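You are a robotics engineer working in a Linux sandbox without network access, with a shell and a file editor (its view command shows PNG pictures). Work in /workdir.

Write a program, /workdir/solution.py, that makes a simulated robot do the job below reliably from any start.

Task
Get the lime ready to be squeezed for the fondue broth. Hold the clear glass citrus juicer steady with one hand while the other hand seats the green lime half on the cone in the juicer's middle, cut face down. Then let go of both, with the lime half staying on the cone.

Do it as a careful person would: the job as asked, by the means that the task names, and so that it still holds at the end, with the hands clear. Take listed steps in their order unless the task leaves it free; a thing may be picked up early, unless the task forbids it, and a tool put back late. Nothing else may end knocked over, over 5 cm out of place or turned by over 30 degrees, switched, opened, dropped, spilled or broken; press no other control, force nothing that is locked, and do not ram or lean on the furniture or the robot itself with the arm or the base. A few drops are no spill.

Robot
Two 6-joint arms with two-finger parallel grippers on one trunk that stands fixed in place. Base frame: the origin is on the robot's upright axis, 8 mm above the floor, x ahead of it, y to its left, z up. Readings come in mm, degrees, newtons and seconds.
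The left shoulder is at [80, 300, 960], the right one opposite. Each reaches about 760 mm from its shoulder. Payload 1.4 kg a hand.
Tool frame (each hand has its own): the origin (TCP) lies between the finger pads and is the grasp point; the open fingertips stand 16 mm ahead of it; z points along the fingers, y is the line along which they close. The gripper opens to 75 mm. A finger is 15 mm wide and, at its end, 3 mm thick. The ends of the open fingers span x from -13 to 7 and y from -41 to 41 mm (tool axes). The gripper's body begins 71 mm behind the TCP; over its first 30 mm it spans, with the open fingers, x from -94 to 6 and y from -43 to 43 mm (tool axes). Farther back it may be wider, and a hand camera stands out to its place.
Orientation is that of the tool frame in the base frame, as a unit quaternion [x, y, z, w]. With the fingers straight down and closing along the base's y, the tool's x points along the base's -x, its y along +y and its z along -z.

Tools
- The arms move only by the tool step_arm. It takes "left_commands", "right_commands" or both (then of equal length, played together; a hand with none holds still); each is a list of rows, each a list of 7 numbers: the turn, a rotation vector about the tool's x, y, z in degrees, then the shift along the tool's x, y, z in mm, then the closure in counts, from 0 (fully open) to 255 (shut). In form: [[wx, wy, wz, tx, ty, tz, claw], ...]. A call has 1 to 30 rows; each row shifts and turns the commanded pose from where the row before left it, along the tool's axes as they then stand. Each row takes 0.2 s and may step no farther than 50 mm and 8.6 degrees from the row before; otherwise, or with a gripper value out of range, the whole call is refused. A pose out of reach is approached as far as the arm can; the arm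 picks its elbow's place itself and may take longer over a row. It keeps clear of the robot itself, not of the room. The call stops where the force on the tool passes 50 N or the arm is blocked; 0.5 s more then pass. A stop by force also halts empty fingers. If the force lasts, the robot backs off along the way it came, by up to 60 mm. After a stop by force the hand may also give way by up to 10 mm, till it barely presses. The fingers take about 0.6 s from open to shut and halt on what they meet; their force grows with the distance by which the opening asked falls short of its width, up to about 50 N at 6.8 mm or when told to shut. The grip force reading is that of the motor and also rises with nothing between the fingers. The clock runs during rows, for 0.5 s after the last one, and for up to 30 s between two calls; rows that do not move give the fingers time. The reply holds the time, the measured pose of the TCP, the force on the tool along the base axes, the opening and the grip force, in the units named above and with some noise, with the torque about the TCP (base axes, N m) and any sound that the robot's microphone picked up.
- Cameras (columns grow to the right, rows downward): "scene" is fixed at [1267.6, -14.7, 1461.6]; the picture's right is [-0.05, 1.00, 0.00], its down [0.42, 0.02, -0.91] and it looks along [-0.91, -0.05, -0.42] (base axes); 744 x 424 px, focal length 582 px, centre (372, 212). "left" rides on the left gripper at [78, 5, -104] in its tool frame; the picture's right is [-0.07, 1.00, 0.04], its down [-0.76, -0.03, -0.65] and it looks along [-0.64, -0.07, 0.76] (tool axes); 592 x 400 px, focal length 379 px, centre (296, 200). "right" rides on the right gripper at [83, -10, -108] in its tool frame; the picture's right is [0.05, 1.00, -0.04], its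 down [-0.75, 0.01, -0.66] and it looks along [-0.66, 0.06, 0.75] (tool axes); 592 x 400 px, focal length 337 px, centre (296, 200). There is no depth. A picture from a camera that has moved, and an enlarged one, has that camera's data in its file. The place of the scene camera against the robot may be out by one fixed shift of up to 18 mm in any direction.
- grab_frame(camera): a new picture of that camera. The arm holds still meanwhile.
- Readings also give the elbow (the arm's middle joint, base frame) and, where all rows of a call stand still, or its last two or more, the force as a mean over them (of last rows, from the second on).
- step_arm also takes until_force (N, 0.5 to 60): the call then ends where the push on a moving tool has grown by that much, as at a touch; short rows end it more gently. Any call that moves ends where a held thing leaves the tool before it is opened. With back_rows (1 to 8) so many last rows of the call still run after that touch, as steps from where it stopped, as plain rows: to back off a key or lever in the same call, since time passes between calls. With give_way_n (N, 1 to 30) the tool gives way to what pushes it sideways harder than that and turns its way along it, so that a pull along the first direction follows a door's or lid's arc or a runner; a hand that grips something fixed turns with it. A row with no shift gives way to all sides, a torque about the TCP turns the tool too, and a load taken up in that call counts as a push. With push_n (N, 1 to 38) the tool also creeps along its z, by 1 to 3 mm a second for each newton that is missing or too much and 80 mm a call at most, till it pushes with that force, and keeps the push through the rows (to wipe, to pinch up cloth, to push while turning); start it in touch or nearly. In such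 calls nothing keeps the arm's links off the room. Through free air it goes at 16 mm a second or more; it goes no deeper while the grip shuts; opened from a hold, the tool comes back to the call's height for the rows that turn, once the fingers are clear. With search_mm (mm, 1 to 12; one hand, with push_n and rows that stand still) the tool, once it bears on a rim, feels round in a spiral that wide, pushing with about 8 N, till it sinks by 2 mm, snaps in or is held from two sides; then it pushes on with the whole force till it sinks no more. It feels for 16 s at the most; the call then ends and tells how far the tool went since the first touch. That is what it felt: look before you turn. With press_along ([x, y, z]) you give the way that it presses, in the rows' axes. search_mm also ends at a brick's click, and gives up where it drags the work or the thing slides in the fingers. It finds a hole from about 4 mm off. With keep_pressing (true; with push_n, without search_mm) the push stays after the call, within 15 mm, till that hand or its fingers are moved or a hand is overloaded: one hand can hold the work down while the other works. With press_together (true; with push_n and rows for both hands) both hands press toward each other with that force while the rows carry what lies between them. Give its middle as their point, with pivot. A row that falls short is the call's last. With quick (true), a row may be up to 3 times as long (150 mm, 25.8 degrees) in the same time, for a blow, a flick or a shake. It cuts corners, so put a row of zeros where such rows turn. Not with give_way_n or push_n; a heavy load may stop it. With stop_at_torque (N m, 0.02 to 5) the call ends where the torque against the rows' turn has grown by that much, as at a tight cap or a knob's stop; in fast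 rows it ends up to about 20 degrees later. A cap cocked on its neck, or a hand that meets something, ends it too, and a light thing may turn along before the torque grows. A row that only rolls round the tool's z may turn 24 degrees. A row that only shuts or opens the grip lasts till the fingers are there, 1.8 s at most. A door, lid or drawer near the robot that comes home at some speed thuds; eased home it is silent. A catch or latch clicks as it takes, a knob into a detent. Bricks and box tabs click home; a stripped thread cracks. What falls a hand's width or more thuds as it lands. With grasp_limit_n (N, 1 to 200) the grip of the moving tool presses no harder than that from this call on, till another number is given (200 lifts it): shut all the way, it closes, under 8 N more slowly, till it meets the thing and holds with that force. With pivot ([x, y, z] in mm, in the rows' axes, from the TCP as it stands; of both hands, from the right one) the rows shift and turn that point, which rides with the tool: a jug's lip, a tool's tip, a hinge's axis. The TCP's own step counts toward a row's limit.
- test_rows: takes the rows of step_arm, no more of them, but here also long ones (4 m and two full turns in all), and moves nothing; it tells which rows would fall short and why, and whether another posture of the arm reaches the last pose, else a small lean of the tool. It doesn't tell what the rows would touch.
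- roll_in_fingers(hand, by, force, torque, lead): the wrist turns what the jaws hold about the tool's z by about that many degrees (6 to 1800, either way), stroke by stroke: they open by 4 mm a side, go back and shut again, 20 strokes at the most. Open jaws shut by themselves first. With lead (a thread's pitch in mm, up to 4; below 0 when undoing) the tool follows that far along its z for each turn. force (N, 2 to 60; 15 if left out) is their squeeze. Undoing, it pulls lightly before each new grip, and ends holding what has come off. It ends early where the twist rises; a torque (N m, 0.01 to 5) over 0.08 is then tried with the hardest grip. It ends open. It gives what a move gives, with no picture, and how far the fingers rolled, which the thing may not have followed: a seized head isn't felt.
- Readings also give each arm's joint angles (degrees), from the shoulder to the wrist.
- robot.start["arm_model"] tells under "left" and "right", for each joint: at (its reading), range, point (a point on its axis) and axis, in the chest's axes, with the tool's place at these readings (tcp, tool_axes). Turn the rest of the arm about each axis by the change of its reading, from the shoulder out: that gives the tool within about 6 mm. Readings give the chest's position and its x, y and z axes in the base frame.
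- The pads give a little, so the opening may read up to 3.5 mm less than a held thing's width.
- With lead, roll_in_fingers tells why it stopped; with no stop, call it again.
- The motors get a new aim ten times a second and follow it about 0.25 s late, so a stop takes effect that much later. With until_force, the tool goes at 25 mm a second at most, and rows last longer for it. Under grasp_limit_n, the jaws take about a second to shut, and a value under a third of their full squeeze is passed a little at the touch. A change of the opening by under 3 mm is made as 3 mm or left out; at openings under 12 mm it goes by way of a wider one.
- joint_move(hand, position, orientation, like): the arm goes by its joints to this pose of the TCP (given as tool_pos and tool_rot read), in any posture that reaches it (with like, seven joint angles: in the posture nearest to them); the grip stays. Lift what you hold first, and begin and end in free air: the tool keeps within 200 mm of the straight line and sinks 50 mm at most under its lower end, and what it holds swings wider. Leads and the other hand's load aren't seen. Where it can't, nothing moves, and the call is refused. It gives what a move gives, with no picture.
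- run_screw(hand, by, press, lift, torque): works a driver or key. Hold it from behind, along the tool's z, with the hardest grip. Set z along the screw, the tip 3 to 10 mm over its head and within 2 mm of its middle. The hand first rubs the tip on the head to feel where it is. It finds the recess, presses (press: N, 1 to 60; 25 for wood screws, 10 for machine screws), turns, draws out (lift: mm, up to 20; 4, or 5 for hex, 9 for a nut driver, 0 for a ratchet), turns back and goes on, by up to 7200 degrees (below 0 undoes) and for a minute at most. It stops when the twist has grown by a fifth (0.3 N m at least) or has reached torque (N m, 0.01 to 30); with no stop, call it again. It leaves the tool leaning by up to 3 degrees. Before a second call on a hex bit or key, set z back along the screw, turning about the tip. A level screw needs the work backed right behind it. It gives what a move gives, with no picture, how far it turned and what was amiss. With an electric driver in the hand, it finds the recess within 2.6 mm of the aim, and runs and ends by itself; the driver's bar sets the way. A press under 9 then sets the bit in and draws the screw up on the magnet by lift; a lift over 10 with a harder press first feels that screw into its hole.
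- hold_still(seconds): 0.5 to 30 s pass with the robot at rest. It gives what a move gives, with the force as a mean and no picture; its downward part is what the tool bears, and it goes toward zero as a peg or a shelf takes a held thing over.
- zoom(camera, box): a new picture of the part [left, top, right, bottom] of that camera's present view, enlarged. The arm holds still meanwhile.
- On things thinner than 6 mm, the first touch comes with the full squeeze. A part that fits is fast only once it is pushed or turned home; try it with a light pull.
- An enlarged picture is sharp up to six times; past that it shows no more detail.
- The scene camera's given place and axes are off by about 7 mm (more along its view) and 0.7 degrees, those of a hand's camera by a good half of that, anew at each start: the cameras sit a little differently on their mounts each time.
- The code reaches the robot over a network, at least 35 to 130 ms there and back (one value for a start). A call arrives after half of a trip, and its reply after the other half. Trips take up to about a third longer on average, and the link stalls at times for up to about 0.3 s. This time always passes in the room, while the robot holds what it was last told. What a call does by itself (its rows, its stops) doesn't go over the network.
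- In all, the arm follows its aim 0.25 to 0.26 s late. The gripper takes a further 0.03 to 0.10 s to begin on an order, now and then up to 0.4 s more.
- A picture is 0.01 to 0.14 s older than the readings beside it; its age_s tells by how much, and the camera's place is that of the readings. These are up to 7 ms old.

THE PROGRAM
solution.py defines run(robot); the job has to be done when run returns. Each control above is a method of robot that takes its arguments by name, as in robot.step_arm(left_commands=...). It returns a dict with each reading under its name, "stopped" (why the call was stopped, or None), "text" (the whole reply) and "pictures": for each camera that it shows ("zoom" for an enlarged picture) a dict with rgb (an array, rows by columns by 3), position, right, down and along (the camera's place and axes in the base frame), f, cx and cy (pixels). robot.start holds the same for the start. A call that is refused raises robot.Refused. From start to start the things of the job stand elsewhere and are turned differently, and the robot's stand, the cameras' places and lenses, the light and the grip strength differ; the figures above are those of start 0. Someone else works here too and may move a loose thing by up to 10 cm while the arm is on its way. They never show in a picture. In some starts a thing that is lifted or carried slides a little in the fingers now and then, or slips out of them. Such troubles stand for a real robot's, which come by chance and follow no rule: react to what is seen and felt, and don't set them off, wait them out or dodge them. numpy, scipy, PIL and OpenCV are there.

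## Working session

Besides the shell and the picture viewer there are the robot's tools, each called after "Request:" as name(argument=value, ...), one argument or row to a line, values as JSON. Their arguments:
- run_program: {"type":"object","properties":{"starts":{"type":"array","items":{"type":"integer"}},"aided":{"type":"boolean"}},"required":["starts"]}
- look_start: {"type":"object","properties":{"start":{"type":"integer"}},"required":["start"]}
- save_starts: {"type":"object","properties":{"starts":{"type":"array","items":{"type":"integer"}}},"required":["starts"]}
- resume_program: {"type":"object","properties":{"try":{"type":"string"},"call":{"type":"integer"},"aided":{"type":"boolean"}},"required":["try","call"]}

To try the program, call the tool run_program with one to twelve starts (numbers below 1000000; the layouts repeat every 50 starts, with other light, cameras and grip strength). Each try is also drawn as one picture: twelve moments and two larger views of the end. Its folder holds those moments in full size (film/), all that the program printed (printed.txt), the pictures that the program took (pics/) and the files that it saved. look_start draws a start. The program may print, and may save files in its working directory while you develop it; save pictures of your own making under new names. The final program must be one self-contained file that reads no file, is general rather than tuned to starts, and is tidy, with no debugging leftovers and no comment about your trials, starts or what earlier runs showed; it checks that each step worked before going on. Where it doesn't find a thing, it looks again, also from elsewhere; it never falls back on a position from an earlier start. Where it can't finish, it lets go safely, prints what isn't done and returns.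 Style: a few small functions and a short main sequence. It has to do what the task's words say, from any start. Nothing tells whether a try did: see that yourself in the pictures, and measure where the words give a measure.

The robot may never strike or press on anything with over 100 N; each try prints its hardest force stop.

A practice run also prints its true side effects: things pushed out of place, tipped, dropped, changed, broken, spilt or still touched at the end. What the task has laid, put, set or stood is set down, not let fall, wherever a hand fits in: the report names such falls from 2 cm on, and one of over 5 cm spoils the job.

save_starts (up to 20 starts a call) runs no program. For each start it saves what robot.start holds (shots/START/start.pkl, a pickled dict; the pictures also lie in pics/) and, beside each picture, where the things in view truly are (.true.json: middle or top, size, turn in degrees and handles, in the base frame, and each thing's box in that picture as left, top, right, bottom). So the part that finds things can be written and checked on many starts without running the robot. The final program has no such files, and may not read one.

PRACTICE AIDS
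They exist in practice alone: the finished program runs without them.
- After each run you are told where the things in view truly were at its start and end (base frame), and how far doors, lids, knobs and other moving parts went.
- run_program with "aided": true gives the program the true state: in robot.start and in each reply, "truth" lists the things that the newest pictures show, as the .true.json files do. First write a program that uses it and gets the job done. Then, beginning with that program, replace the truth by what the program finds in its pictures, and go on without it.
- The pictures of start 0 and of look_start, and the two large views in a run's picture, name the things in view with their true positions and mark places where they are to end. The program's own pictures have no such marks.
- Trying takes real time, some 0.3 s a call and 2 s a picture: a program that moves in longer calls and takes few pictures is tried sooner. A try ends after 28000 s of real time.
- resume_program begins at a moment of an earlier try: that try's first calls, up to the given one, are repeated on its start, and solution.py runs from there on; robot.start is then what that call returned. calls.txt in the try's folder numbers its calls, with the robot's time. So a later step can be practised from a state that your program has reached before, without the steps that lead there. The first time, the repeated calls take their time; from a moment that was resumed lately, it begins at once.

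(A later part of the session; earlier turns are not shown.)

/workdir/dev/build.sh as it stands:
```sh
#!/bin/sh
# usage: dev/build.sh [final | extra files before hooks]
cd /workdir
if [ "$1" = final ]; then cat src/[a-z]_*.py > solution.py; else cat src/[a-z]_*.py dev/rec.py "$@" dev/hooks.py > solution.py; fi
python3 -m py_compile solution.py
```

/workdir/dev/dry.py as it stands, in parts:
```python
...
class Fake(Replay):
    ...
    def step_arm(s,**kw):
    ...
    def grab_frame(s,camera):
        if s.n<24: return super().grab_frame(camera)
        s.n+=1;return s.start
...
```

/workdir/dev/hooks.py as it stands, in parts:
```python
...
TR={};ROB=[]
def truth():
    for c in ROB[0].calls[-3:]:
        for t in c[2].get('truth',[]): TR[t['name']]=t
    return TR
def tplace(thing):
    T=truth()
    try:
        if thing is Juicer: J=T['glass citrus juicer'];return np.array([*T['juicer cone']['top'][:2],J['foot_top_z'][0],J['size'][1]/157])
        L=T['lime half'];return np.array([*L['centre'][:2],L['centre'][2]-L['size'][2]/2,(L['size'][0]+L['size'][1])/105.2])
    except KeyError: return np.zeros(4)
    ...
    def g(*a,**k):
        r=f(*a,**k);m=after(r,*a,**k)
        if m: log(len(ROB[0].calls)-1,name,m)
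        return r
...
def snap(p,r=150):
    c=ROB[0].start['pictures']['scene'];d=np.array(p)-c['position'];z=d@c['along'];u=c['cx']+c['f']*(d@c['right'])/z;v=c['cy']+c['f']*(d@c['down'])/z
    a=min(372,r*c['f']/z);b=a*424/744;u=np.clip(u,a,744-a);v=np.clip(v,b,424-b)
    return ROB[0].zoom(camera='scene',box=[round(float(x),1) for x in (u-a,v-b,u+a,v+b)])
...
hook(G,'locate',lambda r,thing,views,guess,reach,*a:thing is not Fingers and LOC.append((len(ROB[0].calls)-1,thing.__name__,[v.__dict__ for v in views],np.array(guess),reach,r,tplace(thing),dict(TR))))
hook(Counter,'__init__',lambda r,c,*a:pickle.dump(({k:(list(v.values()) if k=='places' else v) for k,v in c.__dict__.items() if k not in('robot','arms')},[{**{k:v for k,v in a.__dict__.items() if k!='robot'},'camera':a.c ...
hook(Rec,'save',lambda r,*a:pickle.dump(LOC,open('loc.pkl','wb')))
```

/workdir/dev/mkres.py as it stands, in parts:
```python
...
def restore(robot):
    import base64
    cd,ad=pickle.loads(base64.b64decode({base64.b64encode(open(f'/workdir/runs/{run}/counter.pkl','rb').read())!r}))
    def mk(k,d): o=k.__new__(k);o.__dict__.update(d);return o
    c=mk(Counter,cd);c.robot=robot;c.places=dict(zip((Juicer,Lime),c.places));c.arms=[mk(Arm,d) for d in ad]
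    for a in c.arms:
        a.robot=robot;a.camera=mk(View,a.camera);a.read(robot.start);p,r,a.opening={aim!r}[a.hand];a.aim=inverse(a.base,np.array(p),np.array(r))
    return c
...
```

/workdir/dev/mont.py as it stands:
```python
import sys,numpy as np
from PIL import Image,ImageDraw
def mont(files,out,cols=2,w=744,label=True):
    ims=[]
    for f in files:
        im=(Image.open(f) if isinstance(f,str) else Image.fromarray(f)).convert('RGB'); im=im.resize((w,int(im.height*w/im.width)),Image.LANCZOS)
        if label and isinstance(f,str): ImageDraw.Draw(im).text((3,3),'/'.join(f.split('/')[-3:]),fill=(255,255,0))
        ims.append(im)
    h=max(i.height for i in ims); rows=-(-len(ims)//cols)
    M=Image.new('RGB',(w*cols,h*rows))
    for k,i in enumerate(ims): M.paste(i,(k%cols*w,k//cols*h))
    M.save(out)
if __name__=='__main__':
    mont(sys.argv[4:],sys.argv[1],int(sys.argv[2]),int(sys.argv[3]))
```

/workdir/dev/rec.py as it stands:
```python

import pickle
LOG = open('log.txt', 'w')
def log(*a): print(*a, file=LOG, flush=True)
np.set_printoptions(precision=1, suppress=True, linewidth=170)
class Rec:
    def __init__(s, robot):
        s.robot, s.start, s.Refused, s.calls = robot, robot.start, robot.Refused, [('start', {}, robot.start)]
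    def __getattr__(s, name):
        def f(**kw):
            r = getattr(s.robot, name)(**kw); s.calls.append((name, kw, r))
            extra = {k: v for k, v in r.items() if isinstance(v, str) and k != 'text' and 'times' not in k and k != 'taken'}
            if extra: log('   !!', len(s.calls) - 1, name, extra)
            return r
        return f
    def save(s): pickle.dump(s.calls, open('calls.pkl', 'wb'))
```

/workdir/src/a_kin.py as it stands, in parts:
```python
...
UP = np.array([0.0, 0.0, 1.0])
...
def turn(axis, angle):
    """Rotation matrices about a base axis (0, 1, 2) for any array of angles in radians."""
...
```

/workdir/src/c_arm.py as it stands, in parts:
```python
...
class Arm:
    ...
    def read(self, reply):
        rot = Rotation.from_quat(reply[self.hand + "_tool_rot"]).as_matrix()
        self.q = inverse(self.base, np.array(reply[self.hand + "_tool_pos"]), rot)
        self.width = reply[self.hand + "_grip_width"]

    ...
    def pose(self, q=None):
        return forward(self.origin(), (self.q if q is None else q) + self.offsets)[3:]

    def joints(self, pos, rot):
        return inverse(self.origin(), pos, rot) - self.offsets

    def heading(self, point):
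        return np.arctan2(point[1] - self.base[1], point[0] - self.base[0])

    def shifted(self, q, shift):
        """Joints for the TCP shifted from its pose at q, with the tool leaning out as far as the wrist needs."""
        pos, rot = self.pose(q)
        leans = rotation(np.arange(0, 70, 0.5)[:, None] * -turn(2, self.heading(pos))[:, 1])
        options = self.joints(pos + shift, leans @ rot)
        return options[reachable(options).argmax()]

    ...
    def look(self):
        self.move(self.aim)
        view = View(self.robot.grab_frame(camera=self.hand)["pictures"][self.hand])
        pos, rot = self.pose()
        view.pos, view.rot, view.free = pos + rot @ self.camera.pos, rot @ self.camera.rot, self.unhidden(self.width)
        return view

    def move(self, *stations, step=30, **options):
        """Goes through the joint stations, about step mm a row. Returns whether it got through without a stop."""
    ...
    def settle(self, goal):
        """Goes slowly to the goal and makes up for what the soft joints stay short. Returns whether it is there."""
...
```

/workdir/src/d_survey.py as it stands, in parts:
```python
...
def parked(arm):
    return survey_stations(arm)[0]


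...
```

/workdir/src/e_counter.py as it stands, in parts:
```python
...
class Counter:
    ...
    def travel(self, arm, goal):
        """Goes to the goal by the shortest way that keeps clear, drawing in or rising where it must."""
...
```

Request:
resume_program(
  try="012_start0",
  call=85,
  aided=true,
)

```text
start 0: the program ran to its end; ended at 97 s after 12 calls; force stops 0; side effects: juicer is still touched; picture: runs/013_start0/film.png
truly, at the start (base frame, mm): glass citrus juicer middle [596.0, 111.0, 986.0], turned -94.0 degrees; lime half middle [581.0, -107.0, 976.0], turned -112.0 degrees; juicer cone top [586.0, 112.0, 989.0], turned 45.0 degrees; four zone key middle [487.0, 439.0, 964.0], slid to -0.0 (shut 0.0, open 2.0); three zone key middle [492.0, 488.0, 964.0], slid to -0.0 (shut 0.0, open 2.0); wooden spoon middle [495.0, -445.0, 967.0], turned -11.0 degrees; fondue pot middle [493.0, -688.0, 1015.0], turned -75.0 degrees; lemongrass stalk middle [645.0, -311.0, 964.0], turned -24.0 degrees
truly, at the end (base frame, mm): glass citrus juicer middle [586.0, 107.0, 986.0], turned -101.0 degrees; lime half middle [581.0, -107.0, 976.0], turned -112.0 degrees; juicer cone top [576.0, 109.0, 989.0], turned 38.0 degrees; spring onion middle [740.0, 105.0, 991.0], turned -95.0 degrees; spring onion middle [781.0, 80.0, 991.0], turned -96.0 degrees; top utensil unit drawer middle [620.0, 42.0, 829.0], slid to 0.0 (shut 0.0, open 510.0); teaspoon middle [821.0, 196.0, 990.0], turned -15.0 degrees; ginger piece middle [862.0, 110.0, 996.0], turned -95.0 degrees; spring onion leaf middle [794.0, -35.0, 987.0], turned to 0.0 degrees (shut -70.0, open 70.0); spring onion leaf middle [804.0, -29.0, 986.0], turned to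 0.0 degrees (shut -70.0, open 70.0); four zone key middle [487.0, 439.0, 964.0], slid to -0.0 (shut 0.0, open 2.0); oak chopping board middle [862.0, 10.0, 971.0], turned -95.0 degrees; spring onion leaf middle [845.0, -20.0, 987.0], turned to 0.1 degrees (shut -70.0, open 70.0); spring onion leaf middle [822.0, -53.0, 992.0], turned to -0.1 degrees (shut -70.0, open 70.0); spring onion leaf middle [830.0, -47.0, 985.0], turned to -0.1 degrees (shut -70.0, open 70.0); spring onion leaf middle [841.0, -50.0, 993.0], turned to -0.1 degrees (shut -70.0, open 70.0)
truly, parts that move: four zone key slides from 0 (shut) to 2 (open) mm: -0 at the start, -0 to -0 on the way, -0 at the end; three zone key slides from 0 (shut) to 2 (open) mm: -0 at the start, -0 to -0 on the way, -0 at the end; top utensil unit drawer slides from 0 (shut) to 510 (open) mm: 0 at the start, 0 to 0 on the way, 0 at the end; second utensil unit drawer slides from 0 (shut) to 510 (open) mm: 0 at the start, 0 to 0 on the way, 0 at the end; spring onion leaf turns from -70 (shut) to 70 (open) degrees: 0 at the start, 0 to 0 on the way, 0 at the end; spring onion leaf turns from -70 (shut) to 70 (open) degrees: 0 at the start, 0 to 0 on the way, 0 at the end; spring onion leaf turns from -70 (shut) to 70 (open) degrees: -0.1 at the start, -0.1 to -0.1 on the way, -0.1 at the end; spring onion leaf turns from -70 (shut) to 70 (open) degrees: -0.1 at the start, -0.1 to -0.1 on the way, -0.1 at the end
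CRASH
```

```bash
cd /workdir && cut -c1-160 runs/013_start0/log.txt | grep -v '^   ' | tail -8; ls -la runs/012_start0/counter.pkl
```

```text
8 settle left err [-0.3 -0.6 -0.7] L-J [  -5. -219.    0.] tiltL 0 J [586. 112. 959.] 0
11 settle left err [-0.5  1.3 -0. ] L-J [  -5. -219.    0.] tiltL 0 J [586. 112. 959.] 0
Traceback (most recent call last):
  File "solution.py", line 889, in run
  File "solution.py", line 839, in run
  File "solution.py", line 878, in snap
KeyError: 'scene'

-rw-r--r-- 1 agent agent 2375353 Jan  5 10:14 runs/012_start0/counter.pkl
```

```bash
cd /workdir && python3 - <<'E'
s=open('dev/hooks.py').read()
s=s.replace("    c=ROB[0].start['pictures']['scene'];","    if len(ROB)<2: ROB.append(ROB[0].start['pictures'].get('scene') or ROB[0].grab_frame(camera='scene')['pictures']['scene'])\n    c=ROB[1];")
s=s.replace("'camera':a.camera.__dict__}","'camera':{**a.camera.__dict__,'rgb':0,'grey':0}}")
open('dev/hooks.py','w').write(s)
E
dev/build.sh dev/res.py dev/x1.py
```

```text
(no output)
```

Request:
resume_program(
  try="012_start0",
  call=85,
  aided=true,
)

```text
start 0: the program ran to its end; ended at 232 s after 102 calls; force stops 0; side effects: the hand isn't clear of juicer; picture: runs/014_start0/film.png
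truly, at the start (base frame, mm): glass citrus juicer middle [596.0, 111.0, 986.0], turned -94.0 degrees; lime half middle [581.0, -107.0, 976.0], turned -112.0 degrees; juicer cone top [586.0, 112.0, 989.0], turned 45.0 degrees; four zone key middle [487.0, 439.0, 964.0], slid to -0.0 (shut 0.0, open 2.0); three zone key middle [492.0, 488.0, 964.0], slid to -0.0 (shut 0.0, open 2.0); wooden spoon middle [495.0, -445.0, 967.0], turned -11.0 degrees; fondue pot middle [493.0, -688.0, 1015.0], turned -75.0 degrees; lemongrass stalk middle [645.0, -311.0, 964.0], turned -24.0 degrees
truly, at the end (base frame, mm): glass citrus juicer middle [569.0, 116.0, 986.0], turned -115.0 degrees; lime half middle [581.0, -107.0, 976.0], turned -112.0 degrees; juicer cone top [560.0, 121.0, 989.0], turned 24.0 degrees; spring onion middle [740.0, 105.0, 991.0], turned -95.0 degrees; spring onion middle [781.0, 80.0, 991.0], turned -96.0 degrees; top utensil unit drawer middle [620.0, 42.0, 829.0], slid to 0.0 (shut 0.0, open 510.0); teaspoon middle [821.0, 196.0, 990.0], turned -15.0 degrees; four zone key middle [487.0, 439.0, 964.0], slid to -0.0 (shut 0.0, open 2.0); ginger piece middle [862.0, 110.0, 996.0], turned -95.0 degrees; spring onion leaf middle [794.0, -35.0, 987.0], turned to 0.0 degrees (shut -70.0, open 70.0); spring onion leaf middle [804.0, -29.0, 986.0], turned to 0.0 degrees (shut -70.0, open 70.0); three zone key middle [492.0, 488.0, 964.0], slid to -0.0 (shut 0.0, open 2.0); oak chopping board middle [862.0, 10.0, 971.0], turned -95.0 degrees; spring onion leaf middle [845.0, -20.0, 987.0], turned to 0.1 degrees (shut -70.0, open 70.0); spring onion leaf middle [822.0, -53.0, 992.0], turned to -0.1 degrees (shut -70.0, open 70.0); spring onion leaf middle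 [830.0, -47.0, 985.0], turned to -0.1 degrees (shut -70.0, open 70.0)
truly, parts that move: four zone key slides from 0 (shut) to 2 (open) mm: -0 at the start, -0 to -0 on the way, -0 at the end; three zone key slides from 0 (shut) to 2 (open) mm: -0 at the start, -0 to -0 on the way, -0 at the end; top utensil unit drawer slides from 0 (shut) to 510 (open) mm: 0 at the start, 0 to 0 on the way, 0 at the end; spring onion leaf turns from -70 (shut) to 70 (open) degrees: 0 at the start, 0 to 0 on the way, 0 at the end; spring onion leaf turns from -70 (shut) to 70 (open) degrees: 0 at the start, 0 to 0 on the way, 0 at the end; spring onion leaf turns from -70 (shut) to 70 (open) degrees: 0.1 at the start, 0.1 to 0.1 on the way, 0.1 at the end; spring onion leaf turns from -70 (shut) to 70 (open) degrees: -0.1 at the start, -0.1 to -0.1 on the way, -0.1 at the end; spring onion leaf turns from -70 (shut) to 70 (open) degrees: -0.1 at the start, -0.1 to -0.1 on the way, -0.1 at the end
```

```bash
cd /workdir && grep '^X\|Err' runs/014_start0/log.txt; python3 dev/mont.py /tmp/m.png 3 500 runs/014_start0/pics/*zoom.png
```

```text
X (19, 65, 4, 60) w 5.9 5.7 out -6 fw -8 z 0 tilt 1 yaw -6.0 tcp [-0.2 -0.4 -1.4] 93.2
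X (19, 65, 4, 3) w 5.5 5.5 out -4 fw -6 z -2 tilt 2 yaw -3.0 tcp [-2.7 -1.6  2.6] 111.4
X (19, 67, 3, 3) w 5.7 6.6 out -1 fw -2 z 0 tilt 0 yaw -1.0 tcp [ 0.2 -0.   2.3] 124.9
X (15, 66, 3, 3) w 6.5 5.4 out -1 fw -0 z 0 tilt 0 yaw -1.0 tcp [-0.6  1.3  6.3] 141.6
X (23, 66, 3, 3) w 4.5 6.2 out 1 fw -5 z 0 tilt 0 yaw -4.0 tcp [-1.3  1.5  2.5] 156.9
X (28, 66, 3, 3) w 5.1 5.4 out 4 fw -6 z -2 tilt 4 yaw -4.0 tcp [ 1.5  1.1 -2.9] 174.5
X (8, 66, 3, 3) w 7.7 18.2 out -0 fw 1 z 0 tilt 0 yaw 1.0 tcp [ 0.2 -3.   3.6] 192.8
X (19, 66, 7, 3) w 5.1 6.4 out 1 fw -3 z 0 tilt 0 yaw -2.0 tcp [0.9 0.5 2.4] 210.7
X (19, 72, 3, 3) w 5.5 5.9 out 4 fw -0 z 0 tilt 0 yaw -1.0 tcp [ 1.4 -0.6  6.2] 228.7
```

View /tmp/m.png

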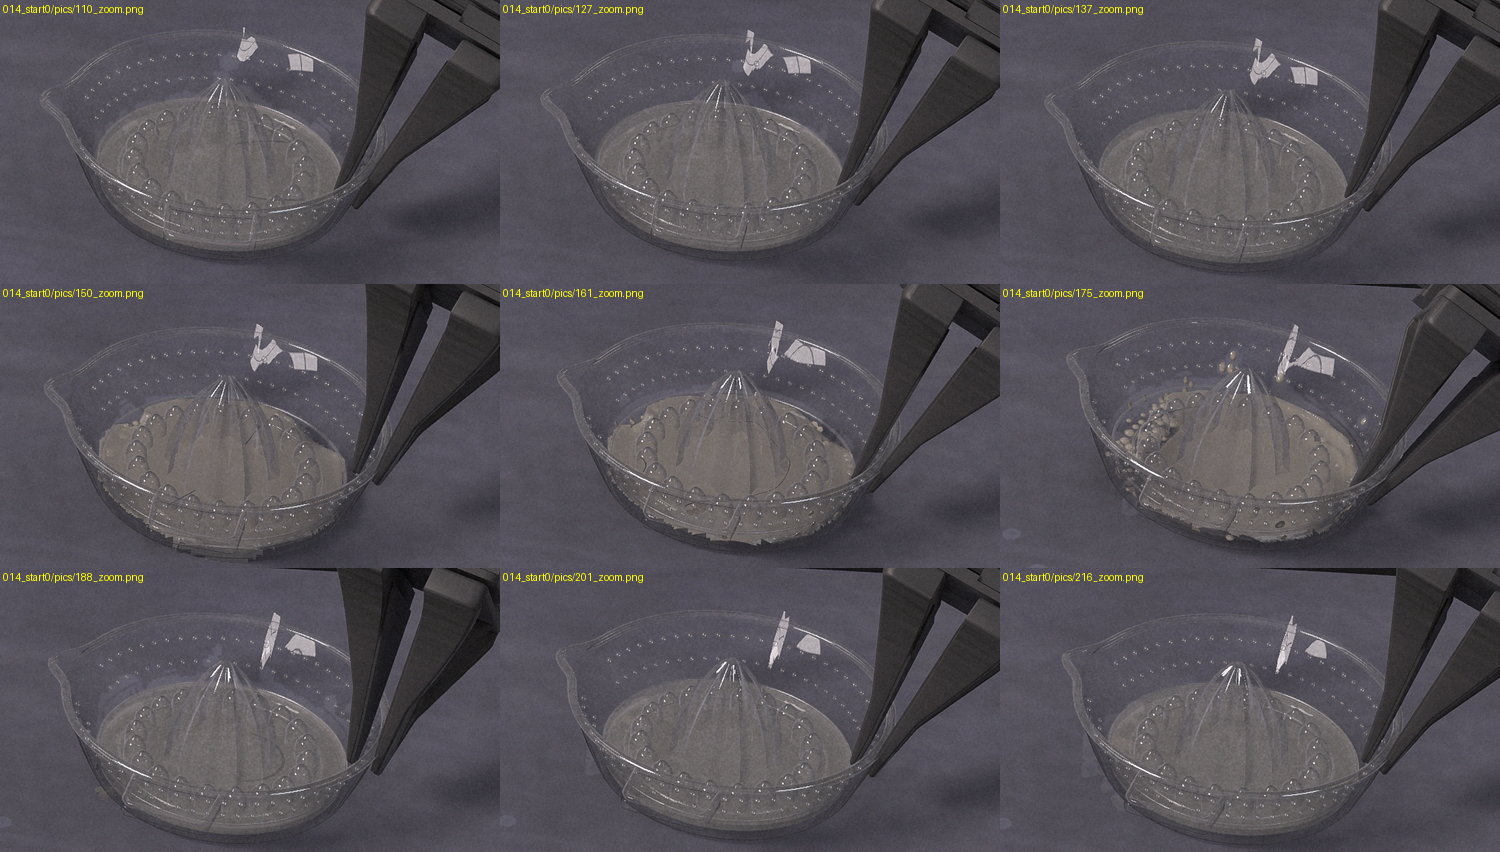

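```bash
cd /workdir && cat > dev/x1.py <<'E'

def run(robot):
    c=restore(robot);a=c.arms[0];a.look();a.move(a.aim)
    def J(): truth();return TR['glass citrus juicer']
    for flare,skew,r,force,rate in ((13,0,67,4,3),(13,25,67,4,3),(13,-25,67,4,3),(13,15,63,4,3),(5,0,71,4,3),(13,-15,67,2,3),(13,0,67,2,3),(13,0,67,4,60),(13,25,67,4,60),(-5,0,67,4,3),(13,0,67,4,1.9),(13,35,67,6,3)):
        p=tplace(Juicer);y0=J()['yaw'];h=a.heading(p)-np.radians(10);tilt=42
        out=turn(2,h+np.pi/2)[:,0];f=np.radians(flare);n=out*np.cos(f)-UP*np.sin(f)
        fw=turn(2,h)[:,0];dn=-np.cross(fw,n);z=dn*np.cos(np.radians(tilt))+fw*np.sin(np.radians(tilt));rot=np.column_stack([np.cross(n,z),n,z])
        pos=p[:3]+r*turn(2,np.radians(skew))@out+35*UP;q=a.joints(pos,rot);a.opening=56
        a.move(a.shifted(q,30*UP),step=8);a.settle(a.shifted(q,22*UP));a.settle(q);t0=a.pose()[0];q0=a.q
        o=(np.arange(56-rate,0,-rate).tolist()+[0]*9)[:30];o[-1]=0
        rep=robot.step_arm(left_commands=[[0]*6+[round(255-3.4*x)] for x in o],grasp_limit_n=force);a.read(rep);a.opening=0
        m=f"w {a.width} {rep['left_grip_force']} tilt {J()['tilt']} tcp {a.pose()[0]-t0}"
        a.move(a.shifted(a.q,UP*(t0[2]-a.pose()[0][2]-10)),step=3);rep=robot.hold_still(seconds=1)
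        d=tplace(Juicer)-p;snap(p[:3]+20*UP,100)
        log('X',(flare,skew,r,force,rate),m,'| w',rep['left_grip_width'],rep['left_grip_force'],'out %.0f fw %.0f z %.0f'%(d[:3]@out,d[:3]@fw,d[2]),'tilt',J()['tilt'],'yaw',J()['yaw']-y0,'tcp',a.pose()[0]-t0)
        a.move(a.q,step=3);o=min(a.width+24,75);a.read(robot.step_arm(left_commands=[[0]*6+[round(255-3.4*o)]]*5));a.opening=o;a.move(a.shifted(q,30*UP),step=8);robot.hold_still(seconds=8)
    c.travel(a,parked(a))
E
dev/build.sh dev/res.py dev/x1.py
```

```text
(no output)
```

Request:
resume_program(
  try="012_start0",
  call=85,
  aided=true,
)

```text
start 0: the program ran to its end; ended at 481 s after 216 calls; force stops 0; side effects: juicer was pushed out of place; something was spilt; picture: runs/015_start0/film.png
truly, at the start (base frame, mm): glass citrus juicer middle [596.0, 111.0, 986.0], turned -94.0 degrees; lime half middle [581.0, -107.0, 976.0], turned -112.0 degrees; juicer cone top [586.0, 112.0, 989.0], turned 45.0 degrees; four zone key middle [487.0, 439.0, 964.0], slid to -0.0 (shut 0.0, open 2.0); three zone key middle [492.0, 488.0, 964.0], slid to -0.0 (shut 0.0, open 2.0); wooden spoon middle [495.0, -445.0, 967.0], turned -11.0 degrees; fondue pot middle [493.0, -688.0, 1015.0], turned -75.0 degrees; lemongrass stalk middle [645.0, -311.0, 964.0], turned -24.0 degrees
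truly, at the end (base frame, mm): glass citrus juicer middle [525.0, -13.0, 986.0], turned -152.0 degrees; lime half middle [581.0, -107.0, 976.0], turned -112.0 degrees; juicer cone top [520.0, -4.0, 989.0], turned -13.0 degrees; four zone key middle [487.0, 439.0, 964.0], slid to -0.0 (shut 0.0, open 2.0); three zone key middle [492.0, 488.0, 964.0], slid to -0.0 (shut 0.0, open 2.0); wooden spoon middle [495.0, -445.0, 967.0], turned -11.0 degrees; lemongrass stalk middle [645.0, -311.0, 964.0], turned -24.0 degrees
truly, parts that move: four zone key slides from 0 (shut) to 2 (open) mm: -0 at the start, -0 to -0 on the way, -0 at the end; three zone key slides from 0 (shut) to 2 (open) mm: -0 at the start, -0 to -0 on the way, -0 at the end; top utensil unit drawer slides from 0 (shut) to 510 (open) mm: 0 at the start, 0 to 0 on the way, 0 at the end; spring onion leaf turns from -70 (shut) to 70 (open) degrees: 0 at the start, 0 to 0 on the way, 0 at the end; spring onion leaf turns from -70 (shut) to 70 (open) degrees: 0 at the start, 0 to 0 on the way, 0 at the end; spring onion leaf turns from -70 (shut) to 70 (open) degrees: 0.1 at the start, 0.1 to 0.1 on the way, 0.1 at the end; spring onion leaf turns from -70 (shut) to 70 (open) degrees: -0.1 at the start, -0.1 to -0.1 on the way, -0.1 at the end; spring onion leaf turns from -70 (shut) to 70 (open) degrees: -0.1 at the start, -0.1 to -0.1 on the way, -0.1 at the end
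```

```bash
cd /workdir && grep '^X\|Err' runs/015_start0/log.txt; python3 dev/mont.py /tmp/m.png 4 400 runs/015_start0/pics/*zoom.png
```

```text
X (13, 0, 67, 4, 3) w 5.6 4.3 tilt 1 tcp [-1.8 -0.5  4.8] | w 5.9 6.0 out -2 fw 8 z 0 tilt 0 yaw 3.0 tcp [ 1.9 -3.   1.4]
X (13, 25, 67, 4, 3) w 5.7 6.5 tilt 1 tcp [-0.6 -1.3  3.5] | w 6.0 5.4 out -9 fw -17 z 0 tilt 0 yaw -19.0 tcp [ 3.  -2.2 -0.2]
X (13, -25, 67, 4, 3) w 5.9 4.3 tilt 0 tcp [-0.5 -1.3  7.2] | w 5.8 3.0 out -12 fw 34 z 0 tilt 0 yaw 19.0 tcp [ 5.  -5.4  4. ]
X (13, 15, 63, 4, 3) w 6.6 16.3 tilt 0 tcp [1.4 0.5 4.3] | w 6.5 16.8 out -10 fw -8 z 0 tilt 0 yaw -11.0 tcp [ 4.1 -2.9  2.4]
X (5, 0, 71, 4, 3) w 6.7 25.7 tilt 3 tcp [ 0.8 -2.5  3. ] | w 6.8 26.5 out -4 fw 14 z 0 tilt 0 yaw 5.0 tcp [ 2.5 -9.1 -1.9]
X (13, -15, 67, 2, 3) w 26.9 5.1 tilt 0 tcp [ 1.7 -5.1 -1.5] | w 26.5 3.3 out -5 fw 10 z 0 tilt 0 yaw -1.0 tcp [ 3.8 -9.  -2. ]
X (13, 0, 67, 2, 3) w 27.9 3.9 tilt 0 tcp [-2.6 -3.2 -2.2] | w 27.7 2.7 out -1 fw 4 z 0 tilt 0 yaw -2.0 tcp [-1.6 -4.7 -1.9]
X (13, 0, 67, 4, 60) w 29.1 4.0 tilt 0 tcp [-0.6 -1.1 -1.7] | w 28.5 3.5 out -1 fw 4 z 0 tilt 0 yaw -3.0 tcp [-0.2 -5.9 -2.7]
X (13, 25, 67, 4, 60) w 5.6 6.9 tilt 3 tcp [-2.  -0.8  9. ] | w 6.5 5.6 out -9 fw -23 z 0 tilt 0 yaw -24.0 tcp [ 2.6 -4.   1.4]
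X (-5, 0, 67, 4, 3) w 8.9 15.9 tilt 0 tcp [-0.4 -4.1  5.6] | w 8.8 4.4 out -4 fw 6 z 0 tilt 0 yaw -1.0 tcp [ 4.5 -9.6  4.2]
X (13, 0, 67, 4, 1.9) w 6.4 4.4 tilt 0 tcp [-1.3  0.7  0.8] | w 6.3 3.5 out -9 fw 5 z 0 tilt 0 yaw -2.0 tcp [ 1.6 -4.7 -0.9]
X (13, 35, 67, 6, 3) w 6.3 10.4 tilt 0 tcp [-0.4  0.2  3.2] | w 6.2 9.1 out -16 fw -28 z 0 tilt 0 yaw -30.0 tcp [ 4.2 -3.8  2.4]
```

View /tmp/m.png

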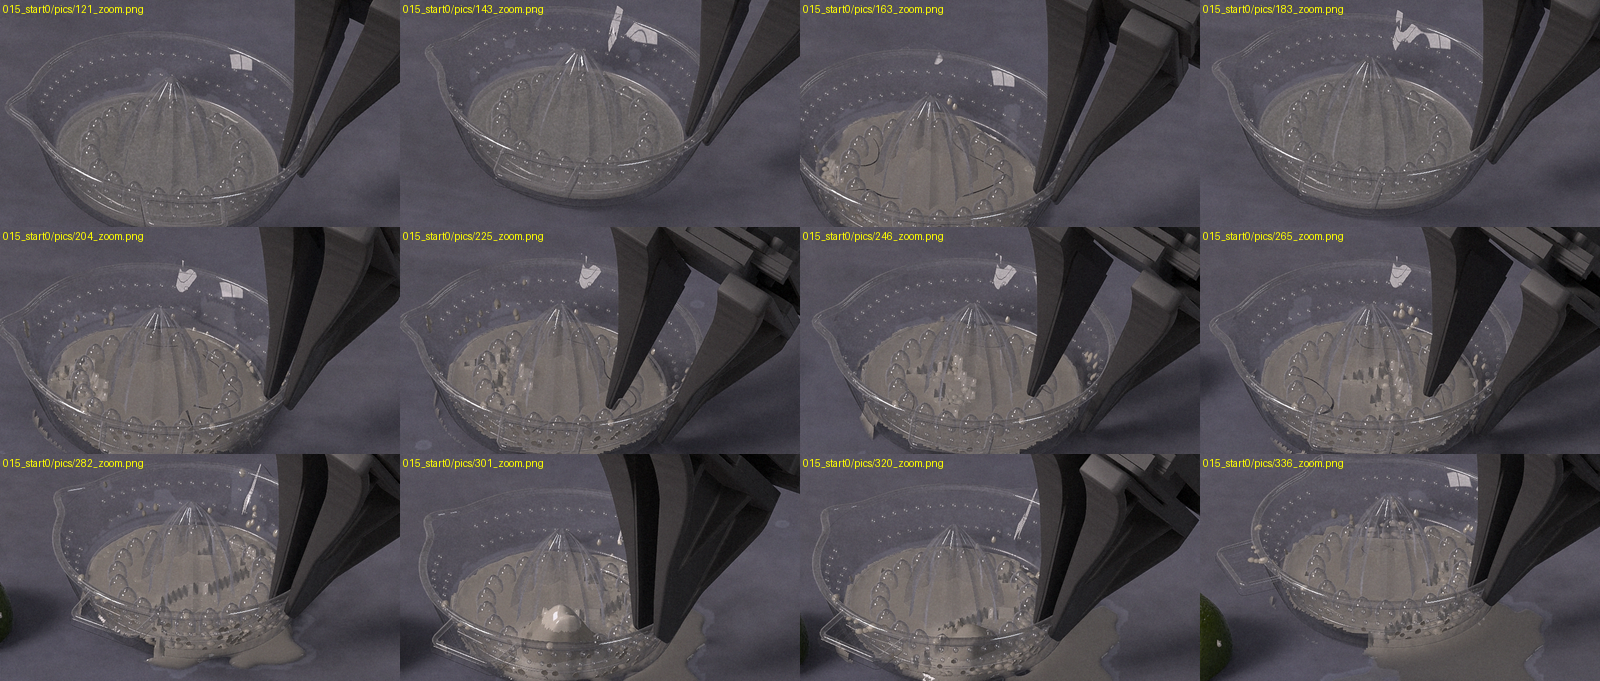

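```bash
cd /workdir
python3 dev/mkres.py 012_start25 86; cat > dev/x1.py <<'E'

def run(robot):
    c=restore(robot);a=c.arms[0];a.look();a.move(a.aim)
    def J(): truth();return TR['glass citrus juicer']
    def cl(o,force): 
        rep=robot.step_arm(left_commands=[[0]*6+[round(255-3.4*x)] for x in o],grasp_limit_n=force);a.read(rep);a.opening=o[-1];return rep
    for flare,hh,r,force,mode in ((18,35,67,4,'p'),(12,35,67,4,'p'),(12,30,62,4,'p'),(5,30,67,4,'p'),(0,27,65,3,'p'),(24,33,71,4,'p'),(-5,27,65,3,'p'),(-5,27,65,2,'f'),(0,27,65,2,'f'),(18,35,67,2,'f')):
        p=tplace(Juicer);y0=J()['yaw'];h=a.heading(p)-np.radians(10);tilt=36
        out=turn(2,h+np.pi/2)[:,0];f=np.radians(flare);n=out*np.cos(f)-UP*np.sin(f)
        fw=turn(2,h)[:,0];dn=-np.cross(fw,n);z=dn*np.cos(np.radians(tilt))+fw*np.sin(np.radians(tilt));rot=np.column_stack([np.cross(n,z),n,z])
        pos=p[:3]+p[3]*(r*out+hh*UP);q=a.joints(pos,rot);a.opening=40
        a.move(a.shifted(q,30*UP),step=8);a.settle(a.shifted(q,22*UP));a.settle(q);t0=a.pose()[0];m=''
        if mode=='p':
            cl([36,33,30,27,24,21,18,18],force)
            for o in (14.8,11.5,10.5,9.5,8.5,7.5,6.8,6.2,5.6,5,4.4,3.8,3.2,2.6,2):
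                rep=cl([o]*3,force);m+=f" {o}:{a.width}/{rep['left_grip_force']:.0f}"
                if a.width>o+.7: break
        else: rep=cl([0]*12,force);m=f" {a.width}/{rep['left_grip_force']:.0f}"
        d=tplace(Juicer)-p;snap(p[:3]+20*UP,100)
        log('X',(flare,hh,r,force),m[-52:],'| out %.0f fw %.0f'%(d[:3]@out,d[:3]@fw),'tilt',J()['tilt'],'yaw',J()['yaw']-y0,'tcp',a.pose()[0]-t0)
        cl((a.width+np.arange(3,25,3)).tolist(),force);a.move(a.shifted(q,30*UP),step=8)
    log('X',m);c.travel(a,parked(a))
E
dev/build.sh dev/res.py dev/x1.py
```

```text
step_arm 94.2
86 94.2 s step_arm
```

Request:
resume_program(
  try="012_start25",
  call=86,
  aided=true,
)

```text
start 25: the program ran to its end; ended at 295 s after 141 calls; force stops 0; side effects: none; picture: runs/016_start25/film.png
truly, at the start (base frame, mm): glass citrus juicer middle [501.0, 102.0, 945.0], turned 119.0 degrees; lime half middle [594.0, -242.0, 935.0], turned -22.0 degrees; juicer cone top [509.0, 106.0, 948.0], turned -102.0 degrees; two zone key middle [384.0, 493.0, 924.0], slid to -0.0 (shut 0.0, open 2.0); three zone key middle [389.0, 447.0, 924.0], slid to -0.0 (shut 0.0, open 2.0); one zone key middle [379.0, 539.0, 924.0], slid to -0.0 (shut 0.0, open 2.0); four zone key middle [394.0, 401.0, 924.0], slid to -0.0 (shut 0.0, open 2.0); plus key middle [371.0, 609.0, 924.0], slid to -0.0 (shut 0.0, open 2.0); minus key middle [366.0, 655.0, 924.0], slid to -0.0 (shut 0.0, open 2.0); wooden spoon middle [577.0, -423.0, 927.0], turned 0.0 degrees; lemongrass stalk middle [718.0, -196.0, 924.0], turned -27.0 degrees; lemongrass stalk middle [741.0, -275.0, 924.0], turned 20.0 degrees
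truly, at the end (base frame, mm): glass citrus juicer middle [504.0, 94.0, 945.0], turned 124.0 degrees; lime half middle [594.0, -242.0, 935.0], turned -22.0 degrees; juicer cone top [512.0, 99.0, 948.0], turned -97.0 degrees; four zone key middle [394.0, 401.0, 924.0], slid to -0.0 (shut 0.0, open 2.0); three zone key middle [389.0, 447.0, 924.0], slid to -0.0 (shut 0.0, open 2.0); two zone key middle [384.0, 493.0, 924.0], slid to -0.0 (shut 0.0, open 2.0); one zone key middle [379.0, 539.0, 924.0], slid to -0.0 (shut 0.0, open 2.0); wooden spoon middle [577.0, -423.0, 927.0], turned 0.0 degrees; plus key middle [371.0, 609.0, 924.0], slid to -0.0 (shut 0.0, open 2.0)
truly, parts that move: two zone key slides from 0 (shut) to 2 (open) mm: -0 at the start, -0 to -0 on the way, -0 at the end; three zone key slides from 0 (shut) to 2 (open) mm: -0 at the start, -0 to -0 on the way, -0 at the end; one zone key slides from 0 (shut) to 2 (open) mm: -0 at the start, -0 to -0 on the way, -0 at the end; four zone key slides from 0 (shut) to 2 (open) mm: -0 at the start, -0 to -0 on the way, -0 at the end; plus key slides from 0 (shut) to 2 (open) mm: -0 at the start, -0 to -0 on the way, -0 at the end; minus key slides from 0 (shut) to 2 (open) mm: -0 at the start, -0 to -0 on the way, -0 at the end; spring onion leaf turns from -70 (shut) to 70 (open) degrees: 0 at the start, 0 to 0 on the way, 0 at the end; spring onion leaf turns from -70 (shut) to 70 (open) degrees: 0 at the start, 0 to 0 on the way, 0 at the end
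```

```bash
cd /workdir && grep '^X\|Err' runs/016_start25/log.txt; python3 dev/mont.py /tmp/m.png 5 300 runs/016_start25/pics/*zoom.png
```

```text
X (18, 35, 67, 4) 1.5:11.0/0 10.5:11.0/0 9.5:8.5/0 8.5:8.5/0 7.5:8.5/0 | out 0 fw 0 tilt 0 yaw 0.0 tcp [-0.7 -0.8 -0.1]
X (12, 35, 67, 4) 8:14.5/0 11.5:10.8/0 10.5:10.8/0 9.5:9.8/0 8.5:9.8/0 | out 1 fw 0 tilt 0 yaw 0.0 tcp [-0.2 -0.4  0.5]
X (12, 30, 62, 4) 0 9.5:10.0/0 8.5:8.0/0 7.5:8.0/0 6.8:7.0/0 6.2:7.0/0 | out -5 fw 3 tilt 0 yaw 3.0 tcp [-1.9 -2.   2. ]
X (5, 30, 67, 4) 15.2/1 11.5:11.2/0 10.5:11.2/0 9.5:10.2/6 8.5:10.2/6 | out 1 fw 0 tilt 0 yaw 1.0 tcp [-0.7 -2.9 -0.2]
X (0, 27, 65, 3)  14.8:13.8/9 11.5:13.8/6 | out 1 fw 0 tilt 0 yaw 0.0 tcp [-3.4 -0.  -1.8]
X (24, 33, 71, 4) 8:13.8/0 11.5:10.8/0 10.5:10.8/0 9.5:9.5/0 8.5:9.5/0 | out 1 fw 0 tilt 0 yaw 0.0 tcp [ 0.5 -0.7  0.1]
X (-5, 27, 65, 3)  14.8:16.0/3 | out 0 fw 0 tilt 1 yaw -1.0 tcp [-3.3 -0.6 -1.1]
X (-5, 27, 65, 2)  15.0/4 | out 1 fw 1 tilt 0 yaw 0.0 tcp [-0.5 -1.9  0.7]
X (0, 27, 65, 2)  15.0/4 | out 1 fw 0 tilt 0 yaw 1.0 tcp [-3.6  3.4 -7.6]
X (18, 35, 67, 2)  4.5/6 | out -2 fw 2 tilt 1 yaw 2.0 tcp [-1.2 -1.2 -1.5]
X  4.5/6
```

View /tmp/m.png

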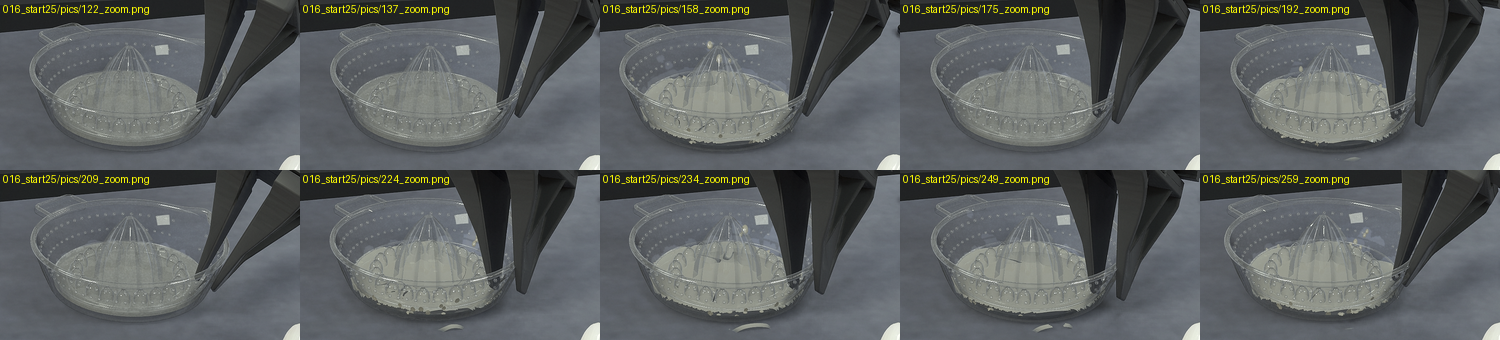

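```bash
cd /workdir && cat > dev/x1.py <<'E'

def run(robot):
    c=restore(robot);a=c.arms[0];a.look();a.move(a.aim);g=np.random.default_rng(1)
    def J(): truth();return TR['glass citrus juicer']
    def cl(o,force): 
        rep=robot.step_arm(left_commands=[[0]*6+[round(255-3.4*x)] for x in o],grasp_limit_n=force);a.read(rep);a.opening=o[-1];return rep
    for k in range(16):
        if k%2==0: flare,hh,r=np.round(g.uniform([10,35,63],[21,42,72])).tolist()
        mode='pf'[k%2];force=3
        p=tplace(Juicer);y0=J()['yaw'];h=a.heading(p)-np.radians(10);tilt=40
        out=turn(2,h+np.pi/2)[:,0];f=np.radians(flare);n=out*np.cos(f)-UP*np.sin(f)
        fw=turn(2,h)[:,0];dn=-np.cross(fw,n);z=dn*np.cos(np.radians(tilt))+fw*np.sin(np.radians(tilt));rot=np.column_stack([np.cross(n,z),n,z])
        pos=p[:3]+p[3]*(r*out+hh*UP);q=a.joints(pos,rot);a.opening=56
        a.move(a.shifted(q,30*UP),step=8);a.settle(a.shifted(q,22*UP));a.settle(q);t0=a.pose()[0];m='';snap(p[:3]+20*UP,80)
        if mode=='p':
            for o in (50,44,38,34,30,26,22,18,15,12,10,8,6,4,2,0):
                rep=cl([o]*2,force);m+=f" {o}:{a.width}/{rep['left_grip_force']:.0f}"
                if a.width>o+1 and rep['left_grip_force']>2: break
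        else: rep=cl([0]*14,force);m=f" {a.width}/{rep['left_grip_force']:.0f}"
        d=tplace(Juicer)-p;snap(p[:3]+20*UP,80);rep=robot.hold_still(seconds=4);m+=f" > {rep['left_grip_width']}/{rep['left_grip_force']:.0f}"
        log('X',mode,(flare,hh,r),m[-40:],'| out %.0f fw %.0f'%(d[:3]@out,d[:3]@fw),'tilt',J()['tilt'],'yaw',J()['yaw']-y0,'dz %.1f'%(a.pose()[0]-t0)[2])
        cl((a.width+np.arange(3,25,3)).tolist(),force);a.move(a.shifted(q,30*UP),step=8);robot.hold_still(seconds=8)
    c.travel(a,parked(a))
E
dev/build.sh dev/res.py dev/x1.py
```

```text
(no output)
```

Request:
resume_program(
  try="012_start25",
  call=86,
  aided=true,
)

```text
start 25: the program ran to its end; ended at 708 s after 350 calls; force stops 0; side effects: juicer was pushed out of place; picture: runs/017_start25/film.png
truly, at the start (base frame, mm): glass citrus juicer middle [501.0, 102.0, 945.0], turned 119.0 degrees; lime half middle [594.0, -242.0, 935.0], turned -22.0 degrees; juicer cone top [509.0, 106.0, 948.0], turned -102.0 degrees; two zone key middle [384.0, 493.0, 924.0], slid to -0.0 (shut 0.0, open 2.0); three zone key middle [389.0, 447.0, 924.0], slid to -0.0 (shut 0.0, open 2.0); one zone key middle [379.0, 539.0, 924.0], slid to -0.0 (shut 0.0, open 2.0); four zone key middle [394.0, 401.0, 924.0], slid to -0.0 (shut 0.0, open 2.0); plus key middle [371.0, 609.0, 924.0], slid to -0.0 (shut 0.0, open 2.0); minus key middle [366.0, 655.0, 924.0], slid to -0.0 (shut 0.0, open 2.0); wooden spoon middle [577.0, -423.0, 927.0], turned 0.0 degrees; lemongrass stalk middle [718.0, -196.0, 924.0], turned -27.0 degrees; lemongrass stalk middle [741.0, -275.0, 924.0], turned 20.0 degrees
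truly, at the end (base frame, mm): glass citrus juicer middle [521.0, 51.0, 945.0], turned 158.0 degrees; lime half middle [594.0, -242.0, 935.0], turned -22.0 degrees; juicer cone top [525.0, 60.0, 948.0], turned -63.0 degrees; four zone key middle [394.0, 401.0, 924.0], slid to -0.0 (shut 0.0, open 2.0); three zone key middle [389.0, 447.0, 924.0], slid to -0.0 (shut 0.0, open 2.0); two zone key middle [384.0, 493.0, 924.0], slid to -0.0 (shut 0.0, open 2.0); one zone key middle [379.0, 539.0, 924.0], slid to -0.0 (shut 0.0, open 2.0); wooden spoon middle [577.0, -423.0, 927.0], turned 0.0 degrees; plus key middle [371.0, 609.0, 924.0], slid to -0.0 (shut 0.0, open 2.0)
truly, parts that move: two zone key slides from 0 (shut) to 2 (open) mm: -0 at the start, -0 to -0 on the way, -0 at the end; three zone key slides from 0 (shut) to 2 (open) mm: -0 at the start, -0 to -0 on the way, -0 at the end; one zone key slides from 0 (shut) to 2 (open) mm: -0 at the start, -0 to -0 on the way, -0 at the end; four zone key slides from 0 (shut) to 2 (open) mm: -0 at the start, -0 to -0 on the way, -0 at the end; plus key slides from 0 (shut) to 2 (open) mm: -0 at the start, -0 to -0 on the way, -0 at the end; minus key slides from 0 (shut) to 2 (open) mm: -0 at the start, -0 to -0 on the way, -0 at the end; top utensil unit drawer slides from 0 (shut) to 487 (open) mm: 0 at the start, 0 to 0 on the way, 0 at the end; spring onion leaf turns from -70 (shut) to 70 (open) degrees: 0 at the start, 0 to 0 on the way, 0 at the end
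```

```bash
cd /workdir && grep '^X\|Err' runs/017_start25/log.txt; python3 dev/mont.py /tmp/m.png 8 200 runs/017_start25/pics/*zoom.png
```

```text
X p (16.0, 42.0, 64.0)  8:8.5/0 6:6.0/0 4:4.5/4 2:4.5/4 > 4.5/4 | out -8 fw 6 tilt 0 yaw 6.0 dz -0.1
X f (16.0, 42.0, 64.0)  5.0/6 > 5.0/7 | out -4 fw 0 tilt 0 yaw 1.0 dz -1.7
X p (20.0, 37.0, 67.0) 8:8.8/0 6:6.5/0 4:4.5/42 2:5.2/6 > 5.2/7 | out -1 fw 3 tilt 0 yaw 3.0 dz -3.1
X f (20.0, 37.0, 67.0)  5.5/7 > 5.5/6 | out -2 fw 3 tilt 0 yaw 2.0 dz -1.6
X p (19.0, 38.0, 68.0) 0:10.2/0 8:7.8/0 6:6.5/0 4:5.5/6 > 5.5/6 | out -2 fw 5 tilt 0 yaw 4.0 dz 1.0
X f (19.0, 38.0, 68.0)  5.0/6 > 5.0/6 | out -1 fw 3 tilt 0 yaw 5.0 dz 0.2
X p (10.0, 40.0, 68.0) :10.2/0 8:7.5/0 6:5.5/36 4:6.0/6 > 6.0/7 | out -3 fw 5 tilt 0 yaw 3.0 dz 0.5
X f (10.0, 40.0, 68.0)  6.0/7 > 6.0/7 | out 0 fw 0 tilt 1 yaw 0.0 dz 1.0
X p (14.0, 41.0, 66.0) 8:7.5/0 6:5.2/1 4:4.2/53 2:4.8/6 > 4.8/7 | out -2 fw 0 tilt 0 yaw 1.0 dz 0.9
X f (14.0, 41.0, 66.0)  4.8/6 > 4.8/6 | out -3 fw 1 tilt 5 yaw 2.0 dz 10.0
X p (15.0, 36.0, 67.0) :10.2/0 8:8.8/0 6:6.0/25 4:6.2/6 > 6.2/6 | out -1 fw 2 tilt 0 yaw 1.0 dz -0.1
X f (15.0, 36.0, 67.0)  6.0/6 > 6.0/6 | out -3 fw 5 tilt 2 yaw 4.0 dz 7.8
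X p (12.0, 37.0, 70.0) 9.0/0 8:9.0/0 6:6.5/25 4:6.5/25 > 6.5/24 | out 1 fw 4 tilt 0 yaw 3.0 dz 1.1
X f (12.0, 37.0, 70.0)  6.5/18 > 6.5/18 | out 1 fw 1 tilt 1 yaw 1.0 dz 2.4
X p (13.0, 38.0, 72.0) 0:9.8/0 8:8.5/0 6:5.8/27 4:6.2/6 > 6.2/7 | out 1 fw 2 tilt 1 yaw 2.0 dz 2.9
X f (13.0, 38.0, 72.0)  6.0/7 > 6.0/7 | out -0 fw 1 tilt 0 yaw 2.0 dz -3.7
```

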